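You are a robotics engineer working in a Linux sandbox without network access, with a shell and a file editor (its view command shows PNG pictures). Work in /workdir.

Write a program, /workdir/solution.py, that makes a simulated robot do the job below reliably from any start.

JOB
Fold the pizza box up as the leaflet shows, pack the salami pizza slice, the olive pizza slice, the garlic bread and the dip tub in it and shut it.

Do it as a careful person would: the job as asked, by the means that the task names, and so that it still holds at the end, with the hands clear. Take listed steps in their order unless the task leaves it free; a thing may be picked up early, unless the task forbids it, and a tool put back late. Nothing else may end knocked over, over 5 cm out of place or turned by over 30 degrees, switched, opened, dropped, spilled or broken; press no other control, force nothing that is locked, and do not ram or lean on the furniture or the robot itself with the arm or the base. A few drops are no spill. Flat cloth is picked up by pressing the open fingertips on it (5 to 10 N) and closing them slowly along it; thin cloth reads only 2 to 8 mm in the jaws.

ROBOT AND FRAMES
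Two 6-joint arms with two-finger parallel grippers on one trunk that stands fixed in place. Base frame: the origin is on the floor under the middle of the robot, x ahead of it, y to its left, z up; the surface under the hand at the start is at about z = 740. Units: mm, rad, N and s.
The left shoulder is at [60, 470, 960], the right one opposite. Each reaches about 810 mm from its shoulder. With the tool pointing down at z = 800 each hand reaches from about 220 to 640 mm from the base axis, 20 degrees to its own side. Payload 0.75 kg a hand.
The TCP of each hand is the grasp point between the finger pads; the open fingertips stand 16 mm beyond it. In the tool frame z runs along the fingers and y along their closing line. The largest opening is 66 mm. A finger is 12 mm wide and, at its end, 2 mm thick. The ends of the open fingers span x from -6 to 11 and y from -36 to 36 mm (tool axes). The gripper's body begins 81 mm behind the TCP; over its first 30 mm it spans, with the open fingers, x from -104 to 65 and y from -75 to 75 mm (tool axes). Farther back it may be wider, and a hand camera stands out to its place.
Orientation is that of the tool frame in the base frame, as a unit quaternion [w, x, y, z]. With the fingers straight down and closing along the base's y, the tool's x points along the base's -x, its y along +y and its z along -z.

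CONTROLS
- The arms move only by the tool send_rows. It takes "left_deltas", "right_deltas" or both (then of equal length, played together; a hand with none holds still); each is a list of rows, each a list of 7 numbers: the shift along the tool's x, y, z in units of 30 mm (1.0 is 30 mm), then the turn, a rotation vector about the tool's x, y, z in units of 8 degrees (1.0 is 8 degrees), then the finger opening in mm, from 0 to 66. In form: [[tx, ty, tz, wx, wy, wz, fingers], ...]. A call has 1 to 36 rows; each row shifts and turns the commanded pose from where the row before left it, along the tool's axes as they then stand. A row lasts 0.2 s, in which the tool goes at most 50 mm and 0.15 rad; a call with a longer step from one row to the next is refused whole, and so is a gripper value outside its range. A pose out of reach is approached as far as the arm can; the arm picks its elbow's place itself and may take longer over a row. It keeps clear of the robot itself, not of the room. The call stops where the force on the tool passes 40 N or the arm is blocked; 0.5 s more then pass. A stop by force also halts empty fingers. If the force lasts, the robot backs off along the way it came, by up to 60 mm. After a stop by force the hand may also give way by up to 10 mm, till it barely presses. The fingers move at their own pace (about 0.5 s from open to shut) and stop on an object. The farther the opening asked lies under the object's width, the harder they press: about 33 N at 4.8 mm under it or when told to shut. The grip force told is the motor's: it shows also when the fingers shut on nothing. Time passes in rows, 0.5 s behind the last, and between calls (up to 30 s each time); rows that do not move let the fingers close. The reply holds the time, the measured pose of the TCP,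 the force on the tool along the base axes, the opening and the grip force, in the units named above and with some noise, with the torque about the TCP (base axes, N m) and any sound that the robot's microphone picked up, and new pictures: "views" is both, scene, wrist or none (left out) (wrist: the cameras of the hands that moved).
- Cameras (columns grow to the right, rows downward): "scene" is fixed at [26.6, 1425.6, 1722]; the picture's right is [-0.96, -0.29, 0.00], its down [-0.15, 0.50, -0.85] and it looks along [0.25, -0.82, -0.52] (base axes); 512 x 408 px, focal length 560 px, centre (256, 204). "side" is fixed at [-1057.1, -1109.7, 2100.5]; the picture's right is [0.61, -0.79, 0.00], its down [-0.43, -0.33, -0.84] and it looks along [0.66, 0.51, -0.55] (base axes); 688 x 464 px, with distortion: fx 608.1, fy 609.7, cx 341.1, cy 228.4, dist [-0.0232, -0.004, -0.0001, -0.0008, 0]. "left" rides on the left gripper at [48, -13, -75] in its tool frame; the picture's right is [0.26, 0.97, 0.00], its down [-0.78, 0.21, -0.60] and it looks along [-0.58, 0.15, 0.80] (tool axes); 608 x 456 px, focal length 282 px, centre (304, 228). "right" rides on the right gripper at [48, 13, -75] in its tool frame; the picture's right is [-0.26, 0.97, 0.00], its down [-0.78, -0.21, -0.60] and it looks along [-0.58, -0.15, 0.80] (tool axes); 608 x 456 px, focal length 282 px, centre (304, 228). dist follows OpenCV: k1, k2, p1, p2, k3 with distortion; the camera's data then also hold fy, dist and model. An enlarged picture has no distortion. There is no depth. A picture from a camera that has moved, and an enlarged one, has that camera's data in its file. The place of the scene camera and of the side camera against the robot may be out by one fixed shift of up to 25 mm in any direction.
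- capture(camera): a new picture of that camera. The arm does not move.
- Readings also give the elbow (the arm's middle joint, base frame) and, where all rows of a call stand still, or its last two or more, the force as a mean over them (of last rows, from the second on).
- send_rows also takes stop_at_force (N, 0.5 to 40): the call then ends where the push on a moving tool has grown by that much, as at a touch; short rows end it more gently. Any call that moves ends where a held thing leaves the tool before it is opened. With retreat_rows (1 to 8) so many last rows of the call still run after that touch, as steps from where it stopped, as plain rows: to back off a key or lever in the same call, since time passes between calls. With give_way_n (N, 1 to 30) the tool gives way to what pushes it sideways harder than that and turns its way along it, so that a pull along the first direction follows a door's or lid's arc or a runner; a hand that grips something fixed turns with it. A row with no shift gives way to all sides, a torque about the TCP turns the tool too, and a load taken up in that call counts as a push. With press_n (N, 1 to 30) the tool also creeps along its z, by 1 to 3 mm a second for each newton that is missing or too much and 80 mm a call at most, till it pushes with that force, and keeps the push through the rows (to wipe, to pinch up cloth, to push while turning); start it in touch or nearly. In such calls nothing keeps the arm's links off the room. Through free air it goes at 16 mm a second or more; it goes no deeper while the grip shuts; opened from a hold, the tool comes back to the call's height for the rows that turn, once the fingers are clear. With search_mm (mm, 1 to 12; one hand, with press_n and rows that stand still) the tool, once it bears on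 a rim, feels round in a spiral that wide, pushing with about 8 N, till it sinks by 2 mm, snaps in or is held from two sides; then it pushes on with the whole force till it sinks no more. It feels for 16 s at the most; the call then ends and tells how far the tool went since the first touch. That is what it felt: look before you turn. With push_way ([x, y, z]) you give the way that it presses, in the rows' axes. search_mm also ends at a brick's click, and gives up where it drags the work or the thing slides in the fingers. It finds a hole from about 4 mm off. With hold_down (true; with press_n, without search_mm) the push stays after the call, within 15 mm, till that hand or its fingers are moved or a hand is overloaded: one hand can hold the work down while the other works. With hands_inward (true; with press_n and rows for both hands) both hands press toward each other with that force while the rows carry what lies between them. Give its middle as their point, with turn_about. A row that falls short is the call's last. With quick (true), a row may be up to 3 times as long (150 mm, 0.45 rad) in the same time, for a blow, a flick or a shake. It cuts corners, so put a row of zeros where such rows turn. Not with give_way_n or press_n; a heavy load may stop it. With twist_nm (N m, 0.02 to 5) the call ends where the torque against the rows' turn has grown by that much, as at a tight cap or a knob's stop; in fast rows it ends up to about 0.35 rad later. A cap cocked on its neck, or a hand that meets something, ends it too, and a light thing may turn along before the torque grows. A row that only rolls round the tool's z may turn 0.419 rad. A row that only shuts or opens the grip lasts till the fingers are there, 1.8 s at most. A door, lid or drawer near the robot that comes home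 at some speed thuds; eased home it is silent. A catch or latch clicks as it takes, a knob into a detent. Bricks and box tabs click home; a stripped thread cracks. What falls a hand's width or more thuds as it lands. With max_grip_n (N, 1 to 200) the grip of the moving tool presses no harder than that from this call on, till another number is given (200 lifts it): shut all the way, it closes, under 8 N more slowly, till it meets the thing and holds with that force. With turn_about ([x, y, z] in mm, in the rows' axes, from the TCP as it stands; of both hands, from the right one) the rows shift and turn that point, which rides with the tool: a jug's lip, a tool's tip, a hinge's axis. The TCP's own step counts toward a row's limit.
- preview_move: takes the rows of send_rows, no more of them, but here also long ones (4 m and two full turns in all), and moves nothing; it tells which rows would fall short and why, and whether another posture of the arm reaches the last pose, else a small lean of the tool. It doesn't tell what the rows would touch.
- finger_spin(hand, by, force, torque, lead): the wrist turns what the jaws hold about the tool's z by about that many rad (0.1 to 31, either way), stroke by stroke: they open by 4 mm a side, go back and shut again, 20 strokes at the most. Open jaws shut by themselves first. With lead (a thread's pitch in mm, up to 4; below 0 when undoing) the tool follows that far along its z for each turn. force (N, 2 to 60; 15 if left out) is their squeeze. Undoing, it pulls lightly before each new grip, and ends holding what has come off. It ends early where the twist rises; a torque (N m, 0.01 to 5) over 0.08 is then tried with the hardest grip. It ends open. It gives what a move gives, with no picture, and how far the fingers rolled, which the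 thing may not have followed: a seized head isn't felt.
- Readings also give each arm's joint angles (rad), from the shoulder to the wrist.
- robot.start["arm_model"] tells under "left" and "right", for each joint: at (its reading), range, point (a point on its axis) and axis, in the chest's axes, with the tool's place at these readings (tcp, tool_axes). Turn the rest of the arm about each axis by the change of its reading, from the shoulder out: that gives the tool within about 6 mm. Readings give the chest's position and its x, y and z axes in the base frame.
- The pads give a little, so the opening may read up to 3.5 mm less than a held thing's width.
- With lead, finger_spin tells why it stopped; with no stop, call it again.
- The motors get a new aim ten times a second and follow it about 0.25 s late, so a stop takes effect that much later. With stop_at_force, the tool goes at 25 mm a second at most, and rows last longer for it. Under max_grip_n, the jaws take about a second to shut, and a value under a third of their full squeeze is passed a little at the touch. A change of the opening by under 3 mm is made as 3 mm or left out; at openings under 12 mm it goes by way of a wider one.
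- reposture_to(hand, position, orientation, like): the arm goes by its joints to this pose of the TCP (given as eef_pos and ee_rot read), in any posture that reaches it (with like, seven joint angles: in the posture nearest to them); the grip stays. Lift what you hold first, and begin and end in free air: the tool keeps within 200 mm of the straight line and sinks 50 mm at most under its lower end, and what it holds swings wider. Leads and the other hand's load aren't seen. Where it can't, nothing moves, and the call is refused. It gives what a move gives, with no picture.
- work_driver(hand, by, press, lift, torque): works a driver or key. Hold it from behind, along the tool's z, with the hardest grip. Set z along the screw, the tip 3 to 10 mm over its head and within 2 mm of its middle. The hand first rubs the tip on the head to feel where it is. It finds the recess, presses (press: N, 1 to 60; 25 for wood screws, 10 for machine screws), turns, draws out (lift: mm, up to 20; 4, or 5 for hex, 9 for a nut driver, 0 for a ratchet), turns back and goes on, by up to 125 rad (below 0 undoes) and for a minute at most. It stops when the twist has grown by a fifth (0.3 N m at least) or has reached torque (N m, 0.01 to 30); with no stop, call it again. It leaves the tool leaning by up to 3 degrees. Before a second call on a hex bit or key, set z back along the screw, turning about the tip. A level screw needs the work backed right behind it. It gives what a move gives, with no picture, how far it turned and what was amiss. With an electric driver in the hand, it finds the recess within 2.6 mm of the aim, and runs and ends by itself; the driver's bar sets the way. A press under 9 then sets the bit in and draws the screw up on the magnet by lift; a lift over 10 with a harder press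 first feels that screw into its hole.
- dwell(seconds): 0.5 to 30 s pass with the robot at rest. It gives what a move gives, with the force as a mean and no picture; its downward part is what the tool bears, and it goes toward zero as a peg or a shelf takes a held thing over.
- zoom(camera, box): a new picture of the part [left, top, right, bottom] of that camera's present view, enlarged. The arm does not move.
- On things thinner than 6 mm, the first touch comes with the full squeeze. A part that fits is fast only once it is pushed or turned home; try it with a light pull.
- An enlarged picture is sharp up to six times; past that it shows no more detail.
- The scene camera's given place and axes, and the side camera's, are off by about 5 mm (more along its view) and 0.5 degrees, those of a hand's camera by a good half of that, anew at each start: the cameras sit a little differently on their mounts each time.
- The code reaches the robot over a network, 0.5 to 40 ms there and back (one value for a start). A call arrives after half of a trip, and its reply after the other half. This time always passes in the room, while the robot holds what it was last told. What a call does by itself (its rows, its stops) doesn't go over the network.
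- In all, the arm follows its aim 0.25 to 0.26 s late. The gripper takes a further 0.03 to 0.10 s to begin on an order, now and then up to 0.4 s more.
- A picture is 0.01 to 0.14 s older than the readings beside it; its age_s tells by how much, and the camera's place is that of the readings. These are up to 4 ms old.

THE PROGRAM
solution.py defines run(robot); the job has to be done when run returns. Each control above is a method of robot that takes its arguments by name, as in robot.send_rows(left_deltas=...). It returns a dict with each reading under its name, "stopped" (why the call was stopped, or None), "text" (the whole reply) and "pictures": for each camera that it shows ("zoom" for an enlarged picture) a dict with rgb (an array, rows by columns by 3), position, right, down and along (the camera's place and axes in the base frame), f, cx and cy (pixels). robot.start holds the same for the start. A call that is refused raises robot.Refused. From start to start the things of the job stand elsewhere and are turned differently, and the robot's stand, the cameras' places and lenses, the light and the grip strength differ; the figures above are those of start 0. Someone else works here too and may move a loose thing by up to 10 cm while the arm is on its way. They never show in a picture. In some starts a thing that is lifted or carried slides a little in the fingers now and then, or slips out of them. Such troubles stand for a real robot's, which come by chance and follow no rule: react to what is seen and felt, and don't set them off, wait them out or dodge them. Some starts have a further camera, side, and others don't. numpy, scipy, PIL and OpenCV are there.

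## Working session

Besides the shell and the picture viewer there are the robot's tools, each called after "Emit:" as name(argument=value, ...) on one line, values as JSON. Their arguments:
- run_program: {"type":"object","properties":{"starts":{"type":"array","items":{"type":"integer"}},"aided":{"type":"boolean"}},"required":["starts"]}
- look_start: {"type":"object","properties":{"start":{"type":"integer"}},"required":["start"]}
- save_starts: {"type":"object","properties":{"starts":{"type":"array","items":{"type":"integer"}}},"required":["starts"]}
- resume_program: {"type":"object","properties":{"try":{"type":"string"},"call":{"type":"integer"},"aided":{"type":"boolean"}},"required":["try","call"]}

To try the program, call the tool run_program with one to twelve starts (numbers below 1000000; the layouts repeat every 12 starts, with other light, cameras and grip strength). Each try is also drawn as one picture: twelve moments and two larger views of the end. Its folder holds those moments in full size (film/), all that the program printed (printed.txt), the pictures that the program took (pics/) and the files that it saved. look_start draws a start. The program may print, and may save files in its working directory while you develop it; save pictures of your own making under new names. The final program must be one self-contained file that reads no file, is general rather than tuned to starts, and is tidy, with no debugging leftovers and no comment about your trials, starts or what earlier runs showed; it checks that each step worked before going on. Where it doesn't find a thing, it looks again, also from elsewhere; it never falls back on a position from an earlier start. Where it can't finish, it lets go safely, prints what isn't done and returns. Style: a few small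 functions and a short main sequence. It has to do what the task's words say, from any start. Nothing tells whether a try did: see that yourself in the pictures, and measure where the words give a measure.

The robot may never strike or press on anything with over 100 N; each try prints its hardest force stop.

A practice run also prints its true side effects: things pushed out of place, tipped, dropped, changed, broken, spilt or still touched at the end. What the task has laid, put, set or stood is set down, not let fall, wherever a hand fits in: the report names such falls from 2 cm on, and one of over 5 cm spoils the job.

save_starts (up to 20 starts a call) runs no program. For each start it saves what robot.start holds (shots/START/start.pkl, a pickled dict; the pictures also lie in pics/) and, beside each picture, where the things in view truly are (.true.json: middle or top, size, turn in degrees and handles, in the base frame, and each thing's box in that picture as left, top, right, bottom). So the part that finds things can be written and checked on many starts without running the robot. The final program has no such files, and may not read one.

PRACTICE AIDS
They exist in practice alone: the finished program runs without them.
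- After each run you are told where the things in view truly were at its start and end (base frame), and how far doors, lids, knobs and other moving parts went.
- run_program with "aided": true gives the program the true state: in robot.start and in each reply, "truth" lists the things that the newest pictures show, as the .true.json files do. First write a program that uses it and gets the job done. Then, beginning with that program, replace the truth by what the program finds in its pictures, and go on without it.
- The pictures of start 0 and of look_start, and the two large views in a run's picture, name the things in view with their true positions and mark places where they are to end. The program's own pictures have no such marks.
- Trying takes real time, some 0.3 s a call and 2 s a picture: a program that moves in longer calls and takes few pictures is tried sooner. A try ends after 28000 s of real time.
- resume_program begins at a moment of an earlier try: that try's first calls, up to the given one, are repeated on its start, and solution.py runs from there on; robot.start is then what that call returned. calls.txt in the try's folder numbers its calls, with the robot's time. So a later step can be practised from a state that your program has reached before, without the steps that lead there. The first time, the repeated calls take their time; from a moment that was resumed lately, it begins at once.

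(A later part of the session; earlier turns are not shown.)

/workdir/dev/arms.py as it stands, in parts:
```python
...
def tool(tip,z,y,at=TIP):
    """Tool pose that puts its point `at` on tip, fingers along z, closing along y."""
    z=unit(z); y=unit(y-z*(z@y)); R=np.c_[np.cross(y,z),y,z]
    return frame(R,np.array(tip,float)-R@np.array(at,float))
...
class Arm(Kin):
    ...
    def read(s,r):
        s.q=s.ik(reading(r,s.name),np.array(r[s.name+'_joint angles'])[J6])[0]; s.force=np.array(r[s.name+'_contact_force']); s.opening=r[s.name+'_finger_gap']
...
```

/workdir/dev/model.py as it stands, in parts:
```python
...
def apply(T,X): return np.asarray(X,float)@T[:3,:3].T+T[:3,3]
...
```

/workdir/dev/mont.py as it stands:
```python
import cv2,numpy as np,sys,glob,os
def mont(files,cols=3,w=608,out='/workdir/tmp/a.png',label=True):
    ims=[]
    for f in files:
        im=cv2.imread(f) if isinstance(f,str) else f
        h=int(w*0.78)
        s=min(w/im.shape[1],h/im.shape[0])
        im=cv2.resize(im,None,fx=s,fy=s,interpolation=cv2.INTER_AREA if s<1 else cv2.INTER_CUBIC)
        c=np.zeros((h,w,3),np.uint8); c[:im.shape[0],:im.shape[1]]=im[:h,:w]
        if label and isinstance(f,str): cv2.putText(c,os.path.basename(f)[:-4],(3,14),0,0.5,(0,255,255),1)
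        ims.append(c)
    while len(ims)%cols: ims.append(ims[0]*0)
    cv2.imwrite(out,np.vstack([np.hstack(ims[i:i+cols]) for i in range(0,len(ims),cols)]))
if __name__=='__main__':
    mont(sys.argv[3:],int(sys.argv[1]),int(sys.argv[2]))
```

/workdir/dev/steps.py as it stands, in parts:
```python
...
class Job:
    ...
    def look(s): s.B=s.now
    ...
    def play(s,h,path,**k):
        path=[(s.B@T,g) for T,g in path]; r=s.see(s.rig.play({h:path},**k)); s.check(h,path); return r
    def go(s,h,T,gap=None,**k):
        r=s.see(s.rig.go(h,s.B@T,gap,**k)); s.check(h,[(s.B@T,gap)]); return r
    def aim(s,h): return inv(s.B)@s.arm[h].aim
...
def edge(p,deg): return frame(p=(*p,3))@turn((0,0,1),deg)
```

```bash
cd /workdir; cat dev/arms.py dev/exp.py dev/steps.py
```

```text
import numpy as np, cv2, pickle
from model import *
np.set_printoptions(precision=1,suppress=True,linewidth=170)
SLACK=np.radians([.17,.95,.48,.14,.3,.23])
TIP=np.array([2.,0,16])
def unit(v): v=np.array(v,float); return v/np.linalg.norm(v)
def inv(T): return np.linalg.inv(T)
def small(d): return frame(rotvec(np.radians(d[3:6])),d[:3])
def tool(tip,z,y,at=TIP):
    """Tool pose that puts its point `at` on tip, fingers along z, closing along y."""
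    z=unit(z); y=unit(y-z*(z@y)); R=np.c_[np.cross(y,z),y,z]
    return frame(R,np.array(tip,float)-R@np.array(at,float))
def between(A,B,step=20,deg=5,at=TIP):
    a,b=apply(A,at),apply(B,at); w=logrot(A[:3,:3].T@B[:3,:3])
    n=max(1,int(np.ceil(max(np.linalg.norm(b-a)/step,np.degrees(np.linalg.norm(w))/deg)-1e-6)))
    out=[]
    for t in np.arange(1,n+1)/n:
        R=A[:3,:3]@rotvec(w*t); out.append(frame(R,a+t*(b-a)-R@at))
    return out
class Arm(Kin):
    def __init__(s,start,h):
        super().__init__(start,h); s.name=h
        s.cal=np.zeros(18)   # joint offsets, base shift/tilt, camera mount
        s.read(start); s.qc=s.q.copy(); s.side=np.zeros(6); s.gap=66.; s.aim=s.pose(); s.qa=s.q.copy()
    def read(s,r):
        s.q=s.ik(reading(r,s.name),np.array(r[s.name+'_joint angles'])[J6])[0]; s.force=np.array(r[s.name+'_contact_force']); s.opening=r[s.name+'_finger_gap']
    def base(s):
        p=frame(p=s.point[1]); return p@small(s.cal[6:12])@inv(p)
    def pose(s,q=None): return s.base()@s.fk((s.q if q is None else q)+np.radians(s.cal[:6]))
    def joints(s,T,q):
        o=np.radians(s.cal[:6]); q,e=s.ik(inv(s.base())@T,q+o); return q-o,e
    def rows(s,path):
        out=[]; C=s.fk(s.qc)
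        for T,gap in path:
            q,e=s.joints(T,s.qa)
            if e>1 and not getattr(s,'warned',0): s.warned=1; print('   !! out of reach',s.name,round(e,1),apply(T,TIP))
            s.side=np.clip(s.side+(q-s.qa)/np.radians(.12),-1,1)
            s.qa=q; s.qc=q+SLACK*s.side; N=s.fk(s.qc); D=inv(C)@N
            n=int(max(np.linalg.norm(D[:3,3])/48,np.linalg.norm(logrot(D[:3,:3]))/.145))+1
            for M in ([N] if n==1 else [frame(C[:3,:3]@rotvec(logrot(D[:3,:3])*t),C[:3,3]+t*(N[:3,3]-C[:3,3])) for t in np.arange(1,n+1)/n]):
                D=inv(C)@M; C=M
                out.append([*map(float,D[:3,3]/30),*map(float,np.degrees(logrot(D[:3,:3]))/8),float(gap)])
            s.aim=T; s.gap=gap
        return out
class Rig:
    def __init__(s,robot):
        s.robot=robot; s.last=robot.start; s.arm={h:Arm(robot.start,h) for h in ('left','right')}; s.n=0; s.log=[]
    def play(s,paths,free=False,**k):
        q0={h:s.arm[h].q for h in paths}
        rows={h:s.arm[h].rows(p) for h,p in paths.items()}; n=max(map(len,rows.values()))
        for h in rows: rows[h]+=[[0.]*6+[float(s.arm[h].gap)]]*(n-len(rows[h]))
        for i in range(0,n,36):
            kk={a:b for a,b in k.items() if a!='views' or i+36>=n}
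            r=s.last=s.robot.send_rows(**{h+'_deltas':v[i:i+36] for h,v in rows.items()},**kk); s.n+=1
            for a in s.arm.values(): a.read(r)
            s.log.append({h:(a.qc.copy(),a.q.copy(),np.r_[r[h+'_contact_force'],r[h+'_torque']],a.fk(a.q,True)[1],bool(r['stopped']) or i+36<n) for h,a in s.arm.items()})
            odd=[l for l in r['text'].split('\n') if not l.startswith(('t:','left_','right_','chest','left joints','right joints','stops so far'))]
            if odd: print('   >>',odd)
            if r['stopped']:
                for h in paths:
                    a=s.arm[h]; a.qc=a.q.copy(); a.qa=a.q.copy(); a.side*=0; a.aim=a.pose()
                return r
        if free:
            for h in paths:
                a=s.arm[h]; moved=(abs(a.side)>.99)&(abs(a.q-q0[h])>np.radians(.3))
                a.qc=np.where(moved,a.q+SLACK*a.side,a.qc); a.qa=a.q.copy()
                a.side=np.clip((a.qc-a.q)/SLACK,-1,1)
        return r
    def go(s,h,T,gap=None,step=22,deg=6,tol=None,**k):
        a=s.arm[h]; gap=a.gap if gap is None else gap
        for i in range(3):
            r=s.play({h:[(M,gap) for M in between(a.aim,T,step,deg)]},free=True,**k)
            if not r['stopped'] and (tol is None or np.linalg.norm(s.err(h,T))<tol): break
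        return r
    def err(s,h,T=None):
        a=s.arm[h]; return apply(a.pose(),TIP)-apply(a.aim if T is None else T,TIP)
def calibrate(rig,B,obs):
    """dev: batch calibration against a known blank pose"""
    from scipy.optimize import least_squares
    from an2 import fit
    for h,a in rig.arm.items():
        D=[]
        for r in obs:
            if h in r['pictures'] and r.get('hand',h)==h:
                pic=r['pictures'][h]; C0=cam_frame(pic); C,n,med,cov=fit(pic,C0,B)
                if n>70: D.append((a.ik(reading(r,h),np.array(r[h+'_joint angles'])[J6])[0],inv(reading(r,h))@C0,C,np.linalg.cholesky(inv(cov*.1+np.diag([.4,.4,.4,.1,.1,.1])**2)).T))
        sd=np.array([1,.4,.4,2,2,3, 4,4,2,.2,.2,.2, 2,2,3,.3,.3,.3])
        def res(y):
            a.cal=y*sd; out=[y]
            for q,M,C,W in D:
                P=a.pose(q)@small(a.cal[12:])@M; out.append(W@np.r_[C[:3,3]-P[:3,3],np.degrees(logrot(C[:3,:3]@P[:3,:3].T))])
            return np.concatenate(out)
        x=least_squares(res,np.zeros(18),loss='soft_l1',f_scale=3); a.cal=x.x*sd; a.aim=a.pose(a.qa)
        print(h,len(D),'cal',a.cal,'cost',round(x.cost))
def hinges(r): return {t['name'][10:]:round(t['now']) for t in r['truth'] if 'now' in t and abs(t['now'])>.6}
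def boxpos(r):
    t=[t for t in r['truth'] if t['name']=='pizza box']
    return (t[0]['centre'],t[0]['yaw'],t[0]['tilt']) if t else None
def zoom_at(robot,P,half,cam='scene'):
    pic=robot.start['pictures'][cam] if cam in robot.start['pictures'] else robot.capture(camera=cam)['pictures'][cam]
    d=np.array(P)-pic['position']; z=d@pic['along']
    u=pic['cx']+pic['f']*(d@pic['right'])/z; v=pic['cy']+pic['f']*(d@pic['down'])/z; h=half*pic['f']/z; H,W=pic['rgb'].shape[:2]
    return robot.zoom(camera=cam,box=[int(max(0,u-h)),int(max(0,v-h*.8)),int(min(W,u+h)),int(min(H,v+h*.8))])
from arms import *
from an2 import truth_frame
import os
class Logged:
    """dev: counts calls, logs replies"""
    def __init__(s,robot,n=0): s._r=robot; s.n=n; s.start=robot.start; s.Refused=robot.Refused; s.log=[]
    def __getattr__(s,k):
        f=getattr(s._r,k)
        def g(**kw):
            r=f(**kw); s.n+=1; return r
        return g
def setup(robot):
    rig=Rig(robot); B=truth_frame(robot.start['truth']); obs=[]
    P=lambda u,v,z=0:apply(B,[u,v,z]); D=lambda *d:B[:3,:3]@np.array(d,float)
    for h,views in (('right',[(P(-60,40,150),D(0,-.2,-1),D(0,-1,0)),(P(0,-20,130),D(0,-.4,-1),D(1,-.3,0)*-1),(P(0,150,110),D(0,0,-1),D(-1,-1,0))]),('left',[(P(-60,-120,150),D(0,.6,-1),D(0,-1,0)),(P(0,-60,120),D(0,.8,-1),D(1,-.3,0)),(P(-40,-150,100),D(0,.3,-1),D(.5,-1,0))])):
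        for p,z,y in views:
            r=rig.go(h,tool(p,z,y),gap=66,views='wrist'); r['hand']=h; obs.append(r)
        if h=='right': rig.go(h,tool(P(40,200,150),D(0,0,-1),D(0,-1,0)),gap=0)
    calibrate(rig,B,obs)
    return rig,B,P,D
def save(rig,B,tag):
    print('== saved',tag,'at call',rig.robot.n)
    pickle.dump((rig.arm,B,rig.robot.n),open(f'{tag}.pkl','wb'))
def load(robot,f):
    arm,B,n=pickle.load(open('/workdir/runs/'+f,'rb')); rig=Rig.__new__(Rig); rig.robot=Logged(robot,n); rig.arm=arm; rig.last=robot.start; rig.n=0; rig.log=[]
    P=lambda u,v,z=0:apply(B,[u,v,z]); D=lambda *d:B[:3,:3]@np.array(d,float)
    return rig,B,P,D
def boxframe(r,B0):
    T={t['name']:t for t in r['truth']}
    loc={'right side':(96.5,0),'left side':(-96.5,0),'front wall':(0,-101.7),'back wall':(0,101.7)}
    a=[];w=[];ya=[]
    if 'pizza box' in T: a.append((0,0)); w.append(T['pizza box']['centre'][:2]); ya.append(T['pizza box']['yaw'])
    for n,p in loc.items():
        if 'pizza box '+n in T: a.append(p); w.append(T['pizza box '+n]['pivot'][:2])
    if len(a)<2: return B0
    a=np.array(a,float);w=np.array(w,float); za=(a-a.mean(0))@[1,1j]; zw=(w-w.mean(0))@[1,1j]
    th=np.angle((zw*za.conj()).sum()+sum(15000*np.exp(1j*np.radians(y)) for y in ya)); B=turn((0,0,1),np.degrees(th)); B[:2,3]=w.mean(0)-B[:2,:2]@a.mean(0); B[2,3]=TABLE
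    return B
from exp import *
from coll import clearance,hands_gap
NAMES={'right side':'near side','left side':'far side','front wall':'front','wall top':'top','inner wall':'inner','back wall':'back','lid':'lid','lid flap':'flap','right lid wing':'near wing','left lid wing':'far wing'}
for a,b in (('right','near'),('left','far')):
    for e in ('front','back'): NAMES[f'{a} {e} ear']=f'{b} {e} ear'
def short(n): return ''.join(w[0] for w in n.split()) if ' ' in n else n
class Job:
    def __init__(s,robot,f):
        s.rig,s.B,_,_=load(robot,f); s.robot=s.rig.robot; s.arm=s.rig.arm; s.ang=getattr(s.arm['left'],'ang',{}); s.see(robot.start)
    def save(s,tag): s.arm['left'].ang=s.ang; save(s.rig,s.B,tag)
    def see(s,r):
        if r.get('truth'):
            s.now=boxframe(r,s.B)
            for t in r['truth']:
                if 'now' in t: s.ang[NAMES[t['name'][10:]]]=t['now']
        return r
    def look(s): s.B=s.now
    def check(s,h,path):
        T,g=path[-1]; c=clearance(h,T,s.arm[h].opening,s.now,s.ang)[0]
        if c[0]<6: print('   !! close',h,round(c[0]),c[1:])
        d=hands_gap(s.arm['left'].aim,s.arm['left'].opening,s.arm['right'].aim,s.arm['right'].opening)
        if d<20: print('   !! hands',round(d))
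    def play(s,h,path,**k):
        path=[(s.B@T,g) for T,g in path]; r=s.see(s.rig.play({h:path},**k)); s.check(h,path); return r
    def go(s,h,T,gap=None,**k):
        r=s.see(s.rig.go(h,s.B@T,gap,**k)); s.check(h,[(s.B@T,gap)]); return r
    def aim(s,h): return inv(s.B)@s.arm[h].aim
    def at(s,h): return inv(s.B)@s.arm[h].pose()
    def line(s,h,T,gap=None,step=8,deg=4,**k):
        return s.play(h,[(M,s.arm[h].gap if gap is None else gap) for M in between(s.aim(h),T,step,deg)],**k)
    def rise(s,h,dz=60,gap=None): return s.go(h,frame(p=(0,0,dz))@s.aim(h),gap)
    def wait(s,t): return s.see(s.robot.dwell(seconds=t))
    def rep(s,txt,h='right',names=None):
        a=s.arm[h]; T=inv(s.now)@a.pose(); b=boxpos(s.rig.last)
        print(txt,apply(T,TIP).round().astype(int),'g',round(a.opening),'F',round(np.linalg.norm(a.force)),' '.join(f'{short(n)}={v:.0f}' for n,v in s.ang.items() if (abs(v)>2 if names is None else n in names)),s.now[:2,3].round().astype(int),round(np.degrees(np.arctan2(s.now[1,0],s.now[0,0]))%360),f'TILT{b[2]}' if b and b[2] else '')
    def pic(s,p,half=150): zoom_at(s.robot,apply(s.now,p),half)
    def stroke(s,h,F,sg,r,th,tilt,hold=3):
        d=min(25,61-r*np.cos(np.radians(th))); t0=-3.2 if th<5 else 0; A=s.arm[h]
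        def pose(z,t,g,d=d):
            a=np.radians(t); return F@tool((-d,0,z),(np.sin(a),0,-np.cos(a)),(sg,0,0),at=[2,-sg*g/2,18])
        lean=lambda:np.degrees(np.arcsin(sg*(inv(F)@s.at(h))[2,1]))
        s.go(h,pose(62,t0,66),66); s.look(); s.go(h,pose(7,t0,66),tol=1.5,step=12)
        for i in range(4):
            s.play(h,[(pose(-1,t0,66),66)]*4,press_n=12)
            if th>=5 or -3.1<lean()<-2.2: break
            print('  lean',round(lean(),1)); t0+=-2.6-lean()
        s.play(h,[(s.aim(h),r*np.cos(np.radians(th))+d-14 if th<5 else 0)]*2,max_grip_n=9); g=A.opening; dd=d-(66-g)/2
        if th<5:
            print('  bite',g,s.rig.last[h+'_grip_force'],round(lean(),1))
            if s.rig.last[h+'_grip_force']<4: s.rise(h,70); return
        s.play(h,[(pose(-1,t,g,dd),0) for t in np.linspace(t0,tilt,13)[1:]],press_n=12)
        s.wait(hold); s.rep('  top',h)
        s.play(h,[(pose(12,tilt,66,dd),66)]*2); s.go(h,pose(75,tilt/2,66))
    def carry(s,x,y,yaw=180,v=20):
        h='right'; G=frame(p=(x,y,740))@turn((0,0,1),yaw); T=tool((99,v,28),(0,0,-1),(1,0,0))
        s.go(h,frame(p=(0,0,55))@T,40); s.look(); s.go(h,T,40,tol=1.5); s.play(h,[(T,0)]*2,max_grip_n=20)
        s.line(h,inv(s.B)@G@T,step=12,deg=3); s.play(h,[(s.aim(h),40)]*2); s.rise(h); s.look(); s.rep('carried')
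    def ear(s,h,su,sv,z,y,top=155):
        def tip(a,zz=30):
            a=np.radians(a); e=np.array([-su*np.sin(a),sv*np.cos(a)]); n=np.array([su*np.cos(a),sv*np.sin(a)])
            return tool((*(np.array([su*100,sv*98.2])+38*e+9*n),zz),z,y)
        s.go(h,tip(-22,85),0); s.look(); s.go(h,tip(-22),tol=2)
        for a,b in ((-22,60),(60,120),(120,top)):
            s.play(h,[(tip(t),0) for t in np.linspace(a,b,int((b-a)/9)+2)[1:]]); s.rep(f'  ear {b}',h)
        s.wait(4); s.play(h,[(tip(t),0) for t in np.linspace(top,70,10)[1:]]); s.rise(h); s.rep('ear',h)
    def fold(s,h,name,F,sg,r,goal=79):
        for i in range(6):
            th=s.ang.get(name,0)
            if th>=goal: break
            s.stroke(h,F,sg,r,th,48); s.rep(name,h)
    def hold(s,h,p,z,y,force=10):
        s.go(h,tool((*p,70),z,y),0); s.look(); s.go(h,tool((*p,12),z,y))
        s.play(h,[(tool((*p,4),z,y),0)]*5,press_n=force,hold_down=True,push_way=list(map(float,tool((0,0,0),z,y)[:3,:3].T@[0,0,-1.])))
def edge(p,deg): return frame(p=(*p,3))@turn((0,0,1),deg)
```

```bash
cd /workdir; cat dev/model.py dev/kin.py dev/coll.py solution.py
```

```text
import numpy as np, cv2
from kin import *
TABLE=740.; HALF=1.5
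def mirror(poly): return [(-u,v) for u,v in poly[::-1]]
def both(half): return half+mirror(half)
def _panels():
    P={'base':(None,(0,0),(1,0),both([(96.5,-101.7),(96.5,101.7)])),
       'front':('base',(0,-101.7),(-1,0),both([(98.2,-151.1),(98.2,-101.7)])),
       'top':('front',(0,-149.6),(-1,0),both([(94.2,-156.4),(94.2,-151.1)])),
       'inner':('top',(0,-156.4),(-1,0),both([(36,-204),(38,-207.2),(68,-207.2),(70,-204),(90.8,-204),(94,-156.4)])),
       'back':('base',(0,101.7),(1,0),both([(96.8,101.7),(96.8,151.3)])),
       'lid':('back',(0,149.8),(1,0),both([(93.3,151.3),(93.3,344.5)])),
       'flap':('lid',(0,343),(1,0),both([(87.8,344.5),(76,383.5)]))}
    for s,n in ((1,'near'),(-1,'far')):
        m=(lambda p:p) if s>0 else mirror
        P[n+' side']=('base',(s*96.5,0),(0,-s),m([(96.5,-99.7),(144.8,-99.7),(144.8,99.7),(96.5,99.7)]))
        P[n+' front ear']=(n+' side',(0,-98.2),(-1,0),m([(100.5,-159.5),(132.8,-159.5),(142.8,-139.5),(142.8,-99.7),(100.5,-99.7)]))
        P[n+' back ear']=(n+' side',(0,98.2),(1,0),m([(100.5,99.7),(142.8,99.7),(142.8,135),(132.8,153.7),(100.5,153.7)]))
        P[n+' wing']=('lid',(s*91.7,0),(0,-s),m([(93.3,156),(102,159),(111.8,166),(122,181),(132.4,200),(132.4,321.7),(93.3,337)]))
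    return P
PANELS=_panels()
def panel_frames(ang):
    F={}
    for n,(par,piv,ax,_) in PANELS.items():
        F[n]=frame(p=(0,0,HALF)) if par is None else F[par]@turn((*ax,0),ang.get(n,0),(*piv,0))
    return F
def apply(T,X): return np.asarray(X,float)@T[:3,:3].T+T[:3,3]
def cam_frame(pic): return frame(Rot.from_matrix(np.array([pic['right'],pic['down'],pic['along']]).T).as_matrix(),pic['position'])
def project(pic,C,X):
    Y=(X-C[:3,3])@C[:3,:3]; z=np.maximum(Y[...,2],1e-3)
    return np.stack([pic['cx']-.5+pic['f']*Y[...,0]/z,pic['cy']-.5+pic.get('fy',pic['f'])*Y[...,1]/z],-1)
def flat_outline(step=4.):
    """Points, directions and outward normals along the free edges of the flat blank."""
    pts=[];dirs=[]
    polys=[np.array(p[3],'f4') for p in PANELS.values()]
    for poly in polys:
        for a,b in zip(poly,np.roll(poly,-1,0)):
            L=np.linalg.norm(b-a); d=(b-a)/L; n=max(1,int(L/step))
            for t in (np.arange(n)+.5)/n:
                p=a+t*(b-a); o=np.array([d[1],-d[0]])
                if L>3 and all(cv2.pointPolygonTest(q,tuple(map(float,p+k*o)),False)<0 for q in polys for k in (1,3,6)):
                    pts.append(p); dirs.append(d)
    return np.array(pts,float),np.array(dirs,float)
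def draw(pic,C,B,ang,col=(0,0,255),S=2):
    im=cv2.resize(np.ascontiguousarray(pic['rgb'][...,::-1]),None,fx=S,fy=S,interpolation=cv2.INTER_CUBIC)
    for n,F in panel_frames(ang).items():
        P=np.array(PANELS[n][3],float); P=np.vstack([a+(b-a)*np.linspace(0,1,12)[:,None] for a,b in zip(P,np.roll(P,-1,0))])
        X=apply(B@F,np.c_[P,np.full(len(P),HALF)])
        ok=((X-C[:3,3])@C[:3,2])>20
        x=(project(pic,C,X)+.5)*S-.5
        for i in range(len(x)-1):
            if ok[i] and ok[i+1]: cv2.line(im,tuple((x[i]*8).astype(int)),tuple((x[i+1]*8).astype(int)),col,1,cv2.LINE_AA,3)
    return im
import numpy as np
from scipy.spatial.transform import Rotation as Rot
def rotvec(v): return Rot.from_rotvec(v).as_matrix()
def logrot(R): return Rot.from_matrix(R).as_rotvec()
def frame(R=np.eye(3),p=(0,0,0)):
    T=np.eye(4); T[:3,:3]=R; T[:3,3]=p; return T
def turn(axis,deg,point=(0,0,0)):
    R=rotvec(np.radians(deg)*np.array(axis,float)/np.linalg.norm(axis)); return frame(R,np.array(point)-R@np.array(point,float))
def reading(r,h):
    w,x,y,z=r[h+'_ee_rot']; return frame(Rot.from_quat([x,y,z,w]).as_matrix(),r[h+'_eef_pos'])
J6=[0,1,3,4,5,6]
class Kin:
    def __init__(s,start,h):
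        m=start['arm_model'][h]; c=np.array([0,0,960.])
        s.at=np.array(m['at'])[J6]; s.range=np.array(m['range'])[J6]
        s.point=np.array(m['point'])[J6]+c; ax=np.array(m['axis'])[J6]; s.axis=ax/np.linalg.norm(ax,axis=1)[:,None]
        s.home=frame(Rot.from_matrix(np.array(m['tool_axes']).T).as_matrix(),np.array(m['tcp'])+c)
    def fk(s,q,jac=False):
        T=np.eye(4); P=[];A=[]
        Rs=rotvec(s.axis*(q-s.at)[:,None])
        for R,p,a in zip(Rs,s.point,s.axis):
            P.append(T[:3,:3]@p+T[:3,3]); A.append(T[:3,:3]@a)
            T=T@frame(R,p-R@p)
        T=T@s.home
        if not jac: return T
        A=np.array(A); return T,np.vstack([np.cross(A,T[:3,3]-np.array(P)).T,A.T])
    def ik(s,T,q):
        q=np.array(q,float)
        for _ in range(40):
            F,J=s.fk(q,True); J=J.copy(); J[3:]*=200
            e=np.r_[T[:3,3]-F[:3,3],200*logrot(T[:3,:3]@F[:3,:3].T)]
            if np.linalg.norm(e)<.02: break
            d=np.linalg.solve(J.T@J+4*np.eye(6),J.T@e)
            q=np.clip(q+d*min(1,.4/np.abs(d).max()),s.range[:,0],s.range[:,1])
        return q,np.linalg.norm(e)
from model import *
def grid(x,y,z,n=9):
    g=np.stack(np.meshgrid(*[np.linspace(a,b,max(2,int(abs(b-a)/n)+2)) for a,b in (x,y,z)],indexing='ij'),-1)
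    m=np.ones(g.shape[:3],bool); m[1:-1,1:-1,1:-1]=False; return g[m]
def parts(hand,gap):
    s=1 if hand=='right' else -1
    P={'rail':grid((-28,28),(-75,75),(-112,-81)),'d405':grid((-110,-25),(-22,22),(-150,-92)),'cam':grid((40,65),(s*1,s*25),(-95,-68)),'wrist':grid((-30,30),(-35,35),(-240,-112),14)}
    F=[]
    for z in np.arange(16,-82,-6.):
        t=min(1,(16-z)/71); x0,x1,y1=-3-27*t,7+23*t,2+24*t
        for sg in (1,-1): F+= [(x,sg*(gap/2+y),z) for x in np.linspace(x0,x1,4) for y in (0,y1)]
    P['finger']=np.array(F); return P
def panel_dist(X,F,poly):
    Y=apply(np.linalg.inv(F),X); poly=np.array(poly,float); a=poly; b=np.roll(poly,-1,0); d=b-a
    t=np.clip(((Y[:,None,:2]-a)*d).sum(-1)/(d*d).sum(-1),0,1); e=np.linalg.norm(Y[:,None,:2]-a-t[...,None]*d,axis=-1).min(1)
    c=((a[:,1]>Y[:,None,1])!=(b[:,1]>Y[:,None,1]))&(Y[:,None,0]<a[:,0]+(Y[:,None,1]-a[:,1])*d[:,0]/np.where(d[:,1]==0,1e-9,d[:,1]))
    e[c.sum(1)%2==1]=0
    return np.hypot(e,np.maximum(abs(Y[:,2])-HALF,0))
def clearance(hand,T,gap,B,ang,fingers=False):
    out=[]; Fs=panel_frames(ang)
    for k,X in parts(hand,gap).items():
        if k=='finger' and not fingers: continue
        X=apply(np.linalg.inv(B)@T,X); out.append((X[:,2].min(),k,'table'))
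        for n,F in Fs.items(): out.append((panel_dist(X,F,PANELS[n][3]).min(),k,n))
    return sorted(out)
def hands_gap(Tl,gl,Tr,gr):
    from scipy.spatial import cKDTree
    L=apply(Tl,np.vstack(list(parts('left',gl).values()))); R=apply(Tr,np.vstack(list(parts('right',gr).values())))
    return cKDTree(L).query(R)[0].min()
import sys,time; sys.path.insert(0,'/workdir/dev')
from steps import *
def run(robot):
    s=J=Job(robot,'024_start11/a.pkl'); J.look()
    J.carry(370,-240); J.save('a')
    h='right'; A=J.arm[h]; F=edge((-96.5,70),180); d=12; sg=-1
    def pose(z,t,g,d=d):
        a=np.radians(t); return F@tool((-d,0,z),(np.sin(a),0,-np.cos(a)),(sg,0,0),at=[2,-sg*g/2,18])
    def rep(x,r):
        g=A.opening; T=inv(J.now@F)@A.pose()
        print(x,'in',apply(T,[2,g/2,18])[[0,2]],'out',apply(T,[2,-g/2,18])[[0,2]],g,r['right_grip_force'],A.force,J.ang['far side'])
    s.go(h,pose(62,-3.2,66),66); s.look(); s.go(h,pose(7,-3.2,66),tol=1.5,step=12)
    rep('press',s.play(h,[(pose(-1,-3.2,66),66)]*4,press_n=12))
    rep('shut',s.play(h,[(s.aim(h),0)]*2,max_grip_n=9,views='wrist')); g=A.opening; dd=d-(66-g)/2
    for a,b in ((-3.2,0),(0,4),(4,10),(10,20),(20,35)):
        rep(b,s.play(h,[(pose(-1,t,g,dd),0) for t in np.linspace(a,b,4)[1:]],press_n=12))
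        if A.opening<30: break
    s.go(h,pose(75,10,66),66); s.look()
    # near back ear, no holder
    def grip(a,z=30):
        a=np.radians(a); e=np.array([-np.sin(a),np.cos(a),0]); n=np.array([np.cos(a),np.sin(a),0])
        return tool(np.array([96.5,98.2,z])+36*e,(0,0,-1),n)
    s.go(h,frame(p=(3,0,55))@grip(0),30); s.go(h,frame(p=(3,0,0))@grip(0),30,tol=1.5); s.play(h,[(grip(0),0)]*2,max_grip_n=20); s.rep('pinch')
    for a,b in ((0,15),(15,30)):
        s.play(h,[(grip(t),0) for t in np.linspace(a,b,4)[1:]]); s.rep(b)
    s.play(h,[(grip(t),0) for t in np.linspace(30,0,6)[1:]]); s.play(h,[(s.aim(h),30)]*2); s.rise(h); s.rep('free')
```

View /workdir/start0/pics/000_scene.png

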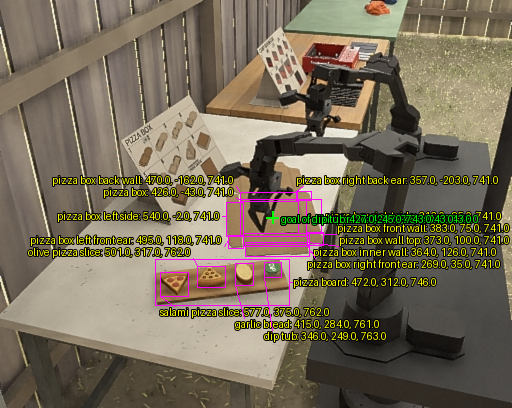

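```bash
cd /workdir; cat runs/025_start11/printed.txt; ls runs/025_start11 runs/025_start11/pics; cat dev/an2.py; cat shots/11/pics/*scene.true.json 2>/dev/null | head -c 3000; ls shots/11 shots/11/*
```

```text
carried [99 22 88] g 40 F 9 ns=83 [ 370 -238] 180 
== saved a at call 201
press in [-8.7 -0.9] out [55.7 -3.9] 64.4 0.1 [ 0.6 -0.1 25.6] 0.1
shut in [-8.7 -1.1] out [47.  -3.5] 55.8 8.2 [-3.3 -1.3 24.9] 0.3
0 in [-8.4 -0.9] out [47.2 -0.2] 55.6 7.5 [ 6.7  2.7 12.5] 4.1
4 in [-8.7 -0.6] out [28.   3.4] 36.9 2.0 [-4.1 -1.7 12. ] 0.9
10 in [-7.6 -0.8] out [7.4 2.4] 15.3 1.6 [ 1.9  3.3 16.5] 0.9
pinch [ 97 134  30] g 2 F 11 ns=89 [ 386 -235] 179 
15 [ 88 133  29] g 2 F 7 ns=90 nbe=15 [ 383 -234] 180 
30 [ 81 129  30] g 2 F 8 ns=90 nbe=28 [ 380 -232] 182 
free [ 99 133  90] g 30 F 9 ns=83 nbe=6 [ 381 -232] 182 
runs/025_start11:
a.pkl
calls.txt
film
film.png
pics
printed.txt
solution.py

runs/025_start11/pics:
255_right.json
255_right.png
import sys; sys.path.insert(0,'dev')
import pickle,time
from model import *
from mont import mont
from scipy.ndimage import map_coordinates
np.set_printoptions(precision=1,suppress=True,linewidth=170)
PTS,DIRS=flat_outline()
def cardness(rgb):
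    f=cv2.GaussianBlur(rgb.astype('f4'),(0,0),.7)+4
    return np.log(f[...,0]/f[...,2]), f.max(2)
def fit(pic,C0,B,sched=(50,40,30,20,14,10,6,4,3,3)):
    c,v=cardness(pic['rgb']); H,W=c.shape
    blue=cv2.GaussianBlur(pic['rgb'][...,2].astype('f4'),(0,0),.7)
    C=C0.copy()
    N=np.c_[DIRS[:,1],-DIRS[:,0],0*DIRS[:,0]]@B[:3,:3].T
    for L in sched:
        X=apply(B,np.c_[PTS,np.full(len(PTS),3.)]); X[((C[:3,3]-X)*N).sum(1)>0,2]-=3
        D=np.c_[DIRS,0*DIRS[:,0]]@B[:3,:3].T
        x=project(pic,C,X); d=project(pic,C,X+D)-x; d/=np.linalg.norm(d,axis=1)[:,None]+1e-9; n=np.c_[-d[:,1],d[:,0]]
        n*=np.sign(((project(pic,C,X+N)-x)*n).sum(1))[:,None]
        t=np.arange(-L-3,L+3.1,1.)
        S=(x[:,None]+n[:,None]*t[:,None]).astype('f4')
        get=lambda im:cv2.remap(im,S[...,0],S[...,1],cv2.INTER_LINEAR,borderValue=np.nan)
        pc,pv,pb=get(c),get(v),get(blue)
        g=(pb[:,4:-2]-pb[:,2:-4])/(pb[:,6:]+10)
        good=(pc[:,:-6]-pc[:,6:]>.2)&(pv[:,:-6]>45)&(pb[:,6:]>1.25*pb[:,:-6])&(pv[:,6:]>90)
        g=np.where(good,np.nan_to_num(g),0)
        sc=g*np.exp(-.5*(t[3:-3]/(L*.8))**2); k=np.clip(sc.argmax(1),1,g.shape[1]-2); i=np.arange(len(k))
        ok=(g[i,k]>.08)&((X-C[:3,3])@C[:3,2]>30)
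        a,b,e=g[i,k-1],g[i,k],g[i,k+1]
        off=t[3:-3][k]+np.clip(.5*(a-e)/np.minimum(a-2*b+e,-1e-6),-.5,.5)
        if ok.sum()<12: return C,0,99,None
        tgt=x+n*off[:,None]
        for it in range(3):
            J=[];x0=project(pic,C,X[ok])
            for j in range(6):
                dd=np.zeros(6);dd[j]=1e-2
                J.append(((project(pic,step(C,dd),X[ok])-x0)*n[ok]).sum(1)/1e-2)
            J=np.array(J).T; r=((tgt[ok]-x0)*n[ok]).sum(1); s=max(L/4,.6)
            w=1/(1+(r/s)**2)**2/s**2/4
            pr=np.r_[C0[:3,3]-C[:3,3],np.degrees(logrot(C0[:3,:3]@C[:3,:3].T))]; Wp=np.diag(1/np.array([12,12,12,4,4,4.])**2)
            A=J.T@(J*w[:,None])+Wp
            C=step(C,np.linalg.solve(A,J.T@(w*r)+Wp@pr))
    return C,(abs(r)<1).sum(),np.median(abs(r)),np.linalg.inv(A)
def step(C,d): return frame(rotvec(np.radians(d[3:]))@C[:3,:3],C[:3,3]+d[:3])
def truth_frame(tr):
    T={t['name']:t for t in tr}; b=T['pizza box']
    loc={'right side':(96.5,0),'left side':(-96.5,0),'front wall':(0,-101.7),'back wall':(0,101.7),'inner wall':(0,-156.4),'wall top':(0,-149.6),'right front ear':(121.2,-98.2),'left front ear':(-121.2,-98.2),'right back ear':(121.2,98.2),'left back ear':(-121.2,98.2),'lid':(0,149.8),'lid flap':(0,343)}
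    a=[(0,0)];w=[b['centre'][:2]]
    for n,p in loc.items():
        if 'pizza box '+n in T: a.append(p); w.append(T['pizza box '+n]['pivot'][:2])
    a=np.array(a,float);w=np.array(w,float); za=(a-a.mean(0))@[1,1j]; zw=(w-w.mean(0))@[1,1j]
    th=np.angle((zw*za.conj()).sum()); B=turn((0,0,1),np.degrees(th)); B[:2,3]=w.mean(0)-B[:2,:2]@a.mean(0); B[2,3]=TABLE
    return B
if __name__=='__main__':
  out=[]
  for st in (1,2,7):
    L=pickle.load(open(f'runs/006_start{st}/log.pkl','rb'))
    B=truth_frame([t for r in L for t in r['truth']]); ims=[]
    for k,r in enumerate(L[1:]):
        if not r['pictures']: continue
        h=r['cmd'][0]; pic=r['pictures'][h]; C0=cam_frame(pic)
        C,n,med,cov=fit(pic,C0,B); T=reading(r,h); Tt=C@np.linalg.inv(C0)@T
        if cov is None: continue
        if st==1: print(st,h,n,round(med,2),'tcp',Tt[:3,3]-T[:3,3],'rot',np.degrees(logrot(C[:3,:3]@C0[:3,:3].T)),'sd',np.sqrt(np.diag(cov)))
        ims.append(draw(pic,C,B,{},S=1)); 
        out.append(dict(st=st,h=h,n=n,med=med,cov=cov,C=C,C0=C0,T=T,q=np.array(r[h+'_joint angles'])[J6],qp=np.array(L[k][h+'_joint angles'])[J6],start={'arm_model':L[0]['arm_model']},gap=r[h+'_finger_gap']))
    if st==1: mont(ims[::3][:12],4,480)
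  pickle.dump(out,open('tmp/poses.pkl','wb'))
{"time_s": 0.0, "things": [{"name": "pizza box", "centre": [463.0, -104.0, 741.0], "size": [193.0, 203.0, 3.0], "yaw": 176.0, "tilt": 0, "foot_top_z": [740.0, 743.0], "box": [221, 186, 320, 255]}, {"name": "salami pizza slice", "centre": [687.0, 292.0, 762.0], "size": [77.0, 82.0, 20.0], "yaw": -165.0, "tilt": 0, "foot_top_z": [752.0, 772.0], "box": [271, 116, 293, 131]}, {"name": "pizza box inside", "top": [463.0, -106.0, 743.0], "size": [166.0, 166.0], "yaw": 176.0}, {"name": "olive pizza slice", "centre": [599.0, 254.0, 762.0], "size": [77.0, 82.0, 20.0], "yaw": 10.0, "tilt": 0, "foot_top_z": [752.0, 772.0], "box": [244, 123, 267, 140]}, {"name": "garlic bread", "centre": [508.0, 243.0, 761.0], "size": [78.0, 46.0, 18.0], "yaw": 108.0, "tilt": 0, "foot_top_z": [752.0, 770.0], "box": [225, 133, 244, 148]}, {"name": "dip tub", "centre": [431.0, 227.0, 763.0], "size": [46.0, 46.0, 22.0], "yaw": 102.0, "tilt": 0, "foot_top_z": [752.0, 773.0], "box": [206, 141, 221, 154]}, {"name": "pizza board", "centre": [569.0, 257.0, 746.0], "size": [125.0, 350.0, 12.0], "yaw": 102.0, "tilt": 0, "foot_top_z": [740.0, 752.0], "box": [195, 114, 303, 167]}, {"name": "pizza box right side", "centre": [342.0, -97.0, 741.0], "moves": "turns", "axis": [0.06, 1.0, 0.0], "pivot": [366.0, -98.0, 741.0], "now": 0.0, "shut_open": [90.0, 0.0], "box": [204, 202, 245, 259]}, {"name": "pizza box right front ear", "centre": [350.0, 30.0, 741.0], "handles": [[356.0, 53.0, 741.0]], "moves": "turns", "axis": [1.0, -0.06, 0.0], "pivot": [348.0, 1.0, 741.0], "now": -0.0, "shut_open": [90.0, 0.0], "box": [201, 189, 220, 206]}, {"name": "pizza box right back ear", "centre": [335.0, -222.0, 741.0], "handles": [[338.0, -242.0, 741.0]], "moves": "turns", "axis": [-1.0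, 0.06, 0.0], "pivot": [336.0, -195.0, 741.0], "now": 0.0, "shut_open": [90.0, 0.0], "box": [227, 254, 252, 276]}, {"name": "pizza box front wall", "centre": [470.0, 21.0, 741.0], "moves": "turns", "axis": [1.0, -0.06, 0.0], "pivot": [469.0, -3.0, 741.0], "now": -0.0, "shut_open": [90.0, 0.0], "box": [216, 176, 287, 201]}, {"name": "pizza box wall top", "centre": [472.0, 49.0, 741.0], "moves": "turns", "axis": [1.0, -0.06, 0.0], "pivot": [472.0, 45.0, 741.0], "now": 0.0, "shut_open": [90.0, 0.0], "box": [216, 175, 279, 190]}, {"name": "pizza box inner wall", "centre": [474.0, 75.0, 741.0], "handles": [[475.0, 91.0, 741.0]], "moves": "turns", "axis": [1.0, -0.06, 0.0], "pivot": [472.0, 52.0, 741.0], "now": 0.0, "shut_open": [90.0, 0.0], "box": [213, 166, 278, 189]}, {"name": "pizza box back wall", "centre": [455.0, -230.0, 741.0], "moves": "turns", "axis": [-1.0, 0.06, 0.0], "pivot": [456.0, -206.0, 741.0], "now": -0.0, "shut_open": [90.0, 0.0], "box": [246, 234, 329, 270]}, {"name": "pizza box right lid wing", "centre": [336.0, -346.0, 741.0], "handles": [[323.0, -356.0, 741.0]], "moves": "turns", "axis": [0.06, 1.0, 0.0], "pivot": [356.0, -344.0, 741.0], "now": 0.0, "shut_open": [90.0, 0.0], "box": [245, 271, 287, 340]}, {"shots/11/start.pkl

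shots/11:
pics
start.pkl

shots/11/pics:
000_left.json
000_left.png
000_left.true.json
000_right.json
000_right.png
000_right.true.json
000_scene.json
000_scene.png
000_scene.true.json
000_side.json
000_side.png
000_side.true.json
```

```bash
cd /workdir; cat > solution.py <<'E'
import sys,time; sys.path.insert(0,'/workdir/dev')
from steps import *
def trial(s,F,sg,r,name,S=9,P=12,bias=0,n=4,d=12,t1=7,t0=-3.2,xt=0):
    h='right'; A=s.arm[h]
    def pose(z,t,g,d=d):
        a=np.radians(t); return F@tool((-d,0,z),(np.sin(a),0,-np.cos(a)),(sg,0,0),at=[2,-sg*g/2,18])
    def tips():
        g=A.opening; T=inv(s.now@F)@A.pose(); return np.r_[apply(T,[2,-sg*g/2,18])[[0,2]],apply(T,[2,sg*g/2,18])[[0,2]]]
    s.look(); s.go(h,pose(7,t0,66),66,tol=1.5,step=12)
    s.play(h,[(pose(-1,t0,66),66)]*4,press_n=P); a=tips(); G=r+d-14
    s.play(h,[(s.aim(h),G)]*2,max_grip_n=S); g=A.opening; dd=d-(66-g)/2; b=tips(); f=s.rig.last[h+'_grip_force']
    s.play(h,[(pose(-1,t,g,dd+bias*k),G) for t,k in zip(np.linspace(t0,t1,n+1)[1:],np.linspace(0,1,n+1)[1:])],press_n=P); c=tips(); th=s.ang[name]; g2=A.opening
    s.go(h,pose(45,0,66),66)
    print(f'S{S} P{P} b{bias} n{n} d{d} t0{t0}',b,f,'->',c,'th',th,'rest',s.ang[name])
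def run(robot):
    s=J=Job(robot,'025_start11/a.pkl'); J.look(); F=edge((-96.5,0),180)
    s.go('right',F@tool((20,0,60),(0,0,-1),(-1,0,0)),66)
    for k in (dict(),dict(bias=6),dict(S=6),dict(S=14,P=20),dict(S=14,P=20,bias=6),dict(t0=-5),dict(t0=-2),dict(n=2),dict(S=20,P=28),dict(d=16)):
        trial(s,F,-1,48.3,'far side',**k)
        if s.ang['far side']>2: break
E
```

```text
(no output)
```

Emit:
resume_program(try="025_start11", call=201, aided=true)

```text
start 11: the program ran to its end; ended at 860 s after 69 calls; force stops 3, the hardest at 42 N; side effects: none; picture: runs/026_start11/film.png
truly, at the start (base frame, mm): pizza box middle [463.0, -104.0, 741.0], turned 176.0 degrees; salami pizza slice middle [687.0, 292.0, 762.0], turned -165.0 degrees; pizza box inside top [463.0, -106.0, 743.0], turned 176.0 degrees; olive pizza slice middle [599.0, 254.0, 762.0], turned 10.0 degrees; garlic bread middle [508.0, 243.0, 761.0], turned 108.0 degrees; dip tub middle [431.0, 227.0, 763.0], turned 102.0 degrees; pizza board middle [569.0, 257.0, 746.0], turned 102.0 degrees; pizza box right side middle [342.0, -97.0, 741.0], turned to 0.0 degrees (shut 90.0, open 0.0); pizza box right front ear middle [350.0, 30.0, 741.0], turned to -0.0 degrees (shut 90.0, open 0.0); pizza box right back ear middle [335.0, -222.0, 741.0], turned to 0.0 degrees (shut 90.0, open 0.0); pizza box front wall middle [470.0, 21.0, 741.0], turned to -0.0 degrees (shut 90.0, open 0.0); pizza box wall top middle [472.0, 49.0, 741.0], turned to 0.0 degrees (shut 90.0, open 0.0); pizza box inner wall middle [474.0, 75.0, 741.0], turned to 0.0 degrees (shut 90.0, open 0.0); pizza box back wall middle [455.0, -230.0, 741.0], turned to -0.0 degrees (shut 90.0, open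 0.0); pizza box right lid wing middle [336.0, -346.0, 741.0], turned to 0.0 degrees (shut 90.0, open 0.0); pizza box left side middle [583.0, -112.0, 741.0], turned to 0.0 degrees (shut 90.0, open 0.0)
truly, at the end (base frame, mm): pizza box middle [388.0, -216.0, 741.0], turned -176.0 degrees; salami pizza slice middle [687.0, 292.0, 762.0], turned -165.0 degrees; pizza box inside top [389.0, -218.0, 743.0], turned -176.0 degrees; olive pizza slice middle [599.0, 254.0, 762.0], turned 10.0 degrees; garlic bread middle [508.0, 243.0, 761.0], turned 108.0 degrees; dip tub middle [431.0, 227.0, 763.0], turned 102.0 degrees; pizza box left side middle [509.0, -209.0, 742.0], turned to 0.1 degrees (shut 90.0, open 0.0); pizza box left back ear middle [516.0, -334.0, 742.0], turned to 1.2 degrees (shut 90.0, open 0.0); pizza box left front ear middle [501.0, -81.0, 742.0], turned to 0.3 degrees (shut 90.0, open 0.0); pizza box back wall middle [396.0, -342.0, 742.0], turned to 0.1 degrees (shut 90.0, open 0.0); pizza box front wall middle [381.0, -90.0, 742.0], turned to 0.2 degrees (shut 90.0, open 0.0); pizza box wall top middle [379.0, -63.0, 742.0], turned to -0.1 degrees (shut 90.0, open 0.0); pizza box right side middle [289.0, -222.0, 765.0], turned to 82.2 degrees (shut 90.0, open 0.0); pizza box inner wall middle [377.0, -36.0, 742.0], turned to -0.1 degrees (shut 90.0, open 0.0); pizza box right back ear middle [296.0, -347.0, 765.0], turned to -0.9 degrees (shut 90.0, open 0.0); pizza box left lid wing middle [514.0, -458.0, 742.0], turned to 0.3 degrees (shut 90.0, open 0.0)
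truly, parts that move: pizza box right side turns from 90 (shut) to 0 (open) degrees: 0 at the start, 0 to 88.8 on the way, 82.2 at the end; pizza box right front ear turns from 90 (shut) to 0 (open) degrees: -0 at the start, -0.9 to -0 on the way, -0.9 at the end; pizza box right back ear turns from 90 (shut) to 0 (open) degrees: 0 at the start, -1 to 0 on the way, -0.9 at the end; pizza box front wall turns from 90 (shut) to 0 (open) degrees: -0 at the start, -0 to 0.2 on the way, 0.2 at the end; pizza box wall top turns from 90 (shut) to 0 (open) degrees: 0 at the start, -0.1 to 0 on the way, -0.1 at the end; pizza box inner wall turns from 90 (shut) to 0 (open) degrees: 0 at the start, -0.1 to 0 on the way, -0.1 at the end; pizza box back wall turns from 90 (shut) to 0 (open) degrees: -0 at the start, -0.1 to 0.2 on the way, 0.1 at the end; pizza box right lid wing turns from 90 (shut) to 0 (open) degrees: 0 at the start, 0 to 0.2 on the way, 0.2 at the end
S9 P12 b0 n4 d12 t0-3.2 [-8.  -0.5 46.6 -3.1] 8.6 -> [-7.3 -0.4 40.4  6.6] th 0.2 rest 0.2
S9 P12 b6 n4 d12 t0-3.2 [-8.9 -0.6 46.8 -3.4] 8.2 -> [-8.6 -0.4 46.1  7.6] th 13.2 rest 0.0
S6 P12 b0 n4 d12 t0-3.2 [-10.1  -0.6  52.3  -3.3] 3.8 -> [-9.5 -0.4 43.4  6.3] th 0.1 rest 0.1
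   >> ['stopped in row 1 (right hand): the force on the tool passed its limit at 42 N (the readings are from after the stop); the commanded pose is now the measured one']
S14 P20 b0 n4 d12 t0-3.2 [-9.  -0.5 46.7 -3.4] 4.2 -> [-0.8 -0.5 45.7  6.3] th 0.8 rest 0.8
   >> ['stopped in row 4 (right hand): the force on the tool passed its limit at 40 N (the readings are from after the stop); the commanded pose is now the measured one']
S14 P20 b6 n4 d12 t0-3.2 [ 1.4  0.1 47.7 -2.1] 0.1 -> [ 2.6 -0.5 49.7  6.8] th 0.1 rest 0.2
S9 P12 b0 n4 d12 t0-5 [ 1.6 -0.7 50.8 -3.4] 4.8 -> [ 2.4 -0.7 48.9  6.1] th 0.0 rest 0.1
S9 P12 b0 n4 d12 t0-2 [-9.4 -0.6 47.  -2.1] 8.2 -> [-9.1 -0.5 37.6  5.9] th 1.0 rest 1.0
S9 P12 b0 n2 d12 t0-3.2 [-9.2 -0.4 46.6 -3.4] 8.6 -> [-8.4 -0.7 41.1  5.7] th 0.1 rest 0.1
   >> ['stopped in row 4 (right hand): the force on the tool passed its limit at 40 N (the readings are from after the stop); the commanded pose is now the measured one']
S20 P28 b0 n4 d12 t0-3.2 [-6.1  1.4 40.2  0. ] 0.1 -> [-5.3 -0.4 41.6  7. ] th 0.1 rest 0.1
S9 P12 b0 n4 d16 t0-3.2 [-8.5  0.8 41.7 -0.4] 1.9 -> [-7.8 -0.5 40.7  6.8] th 0.1 rest 0.1
```

```bash
cd /workdir; python3 - <<'E'
s=open('solution.py').read()
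s=s.replace("def trial(s,F,sg,r,name,S=9,P=12,bias=0,n=4,d=12,t1=7,t0=-3.2,xt=0):","def trial(s,F,sg,r,name,S=9,P=12,bias=0,n=4,d=12,t1=7,t0=-3.2,pre=0):")
s=s.replace("s.play(h,[(pose(-1,t,g,dd+bias*k),G) for","s.play(h,[(pose(-1,t0,g,dd+pre),G)]*(2 if pre else 0)+[(pose(-1,t,g,dd+pre+bias*k),G) for")
s=s.replace("b{bias}","pre{pre} b{bias}").replace("'rest',s.ang[name])","'rest',s.ang[name],s.now[:2,3])")
s=s.replace("(dict(),dict(bias=6),dict(S=6),dict(S=14,P=20),dict(S=14,P=20,bias=6),dict(t0=-5),dict(t0=-2),dict(n=2),dict(S=20,P=28),dict(d=16))","(dict(bias=6),dict(bias=10),dict(pre=6,bias=4),dict(pre=10,bias=4),dict(pre=6,bias=4,t0=-5),dict(pre=6,bias=4,t0=-2),dict(pre=6,bias=4,S=14),dict(pre=6,bias=4,S=20),dict(pre=6,bias=4,P=8),dict(pre=6,bias=4,d=8),dict(pre=6,bias=4,n=10))")
open('solution.py','w').write(s)
E
```

```text
(no output)
```

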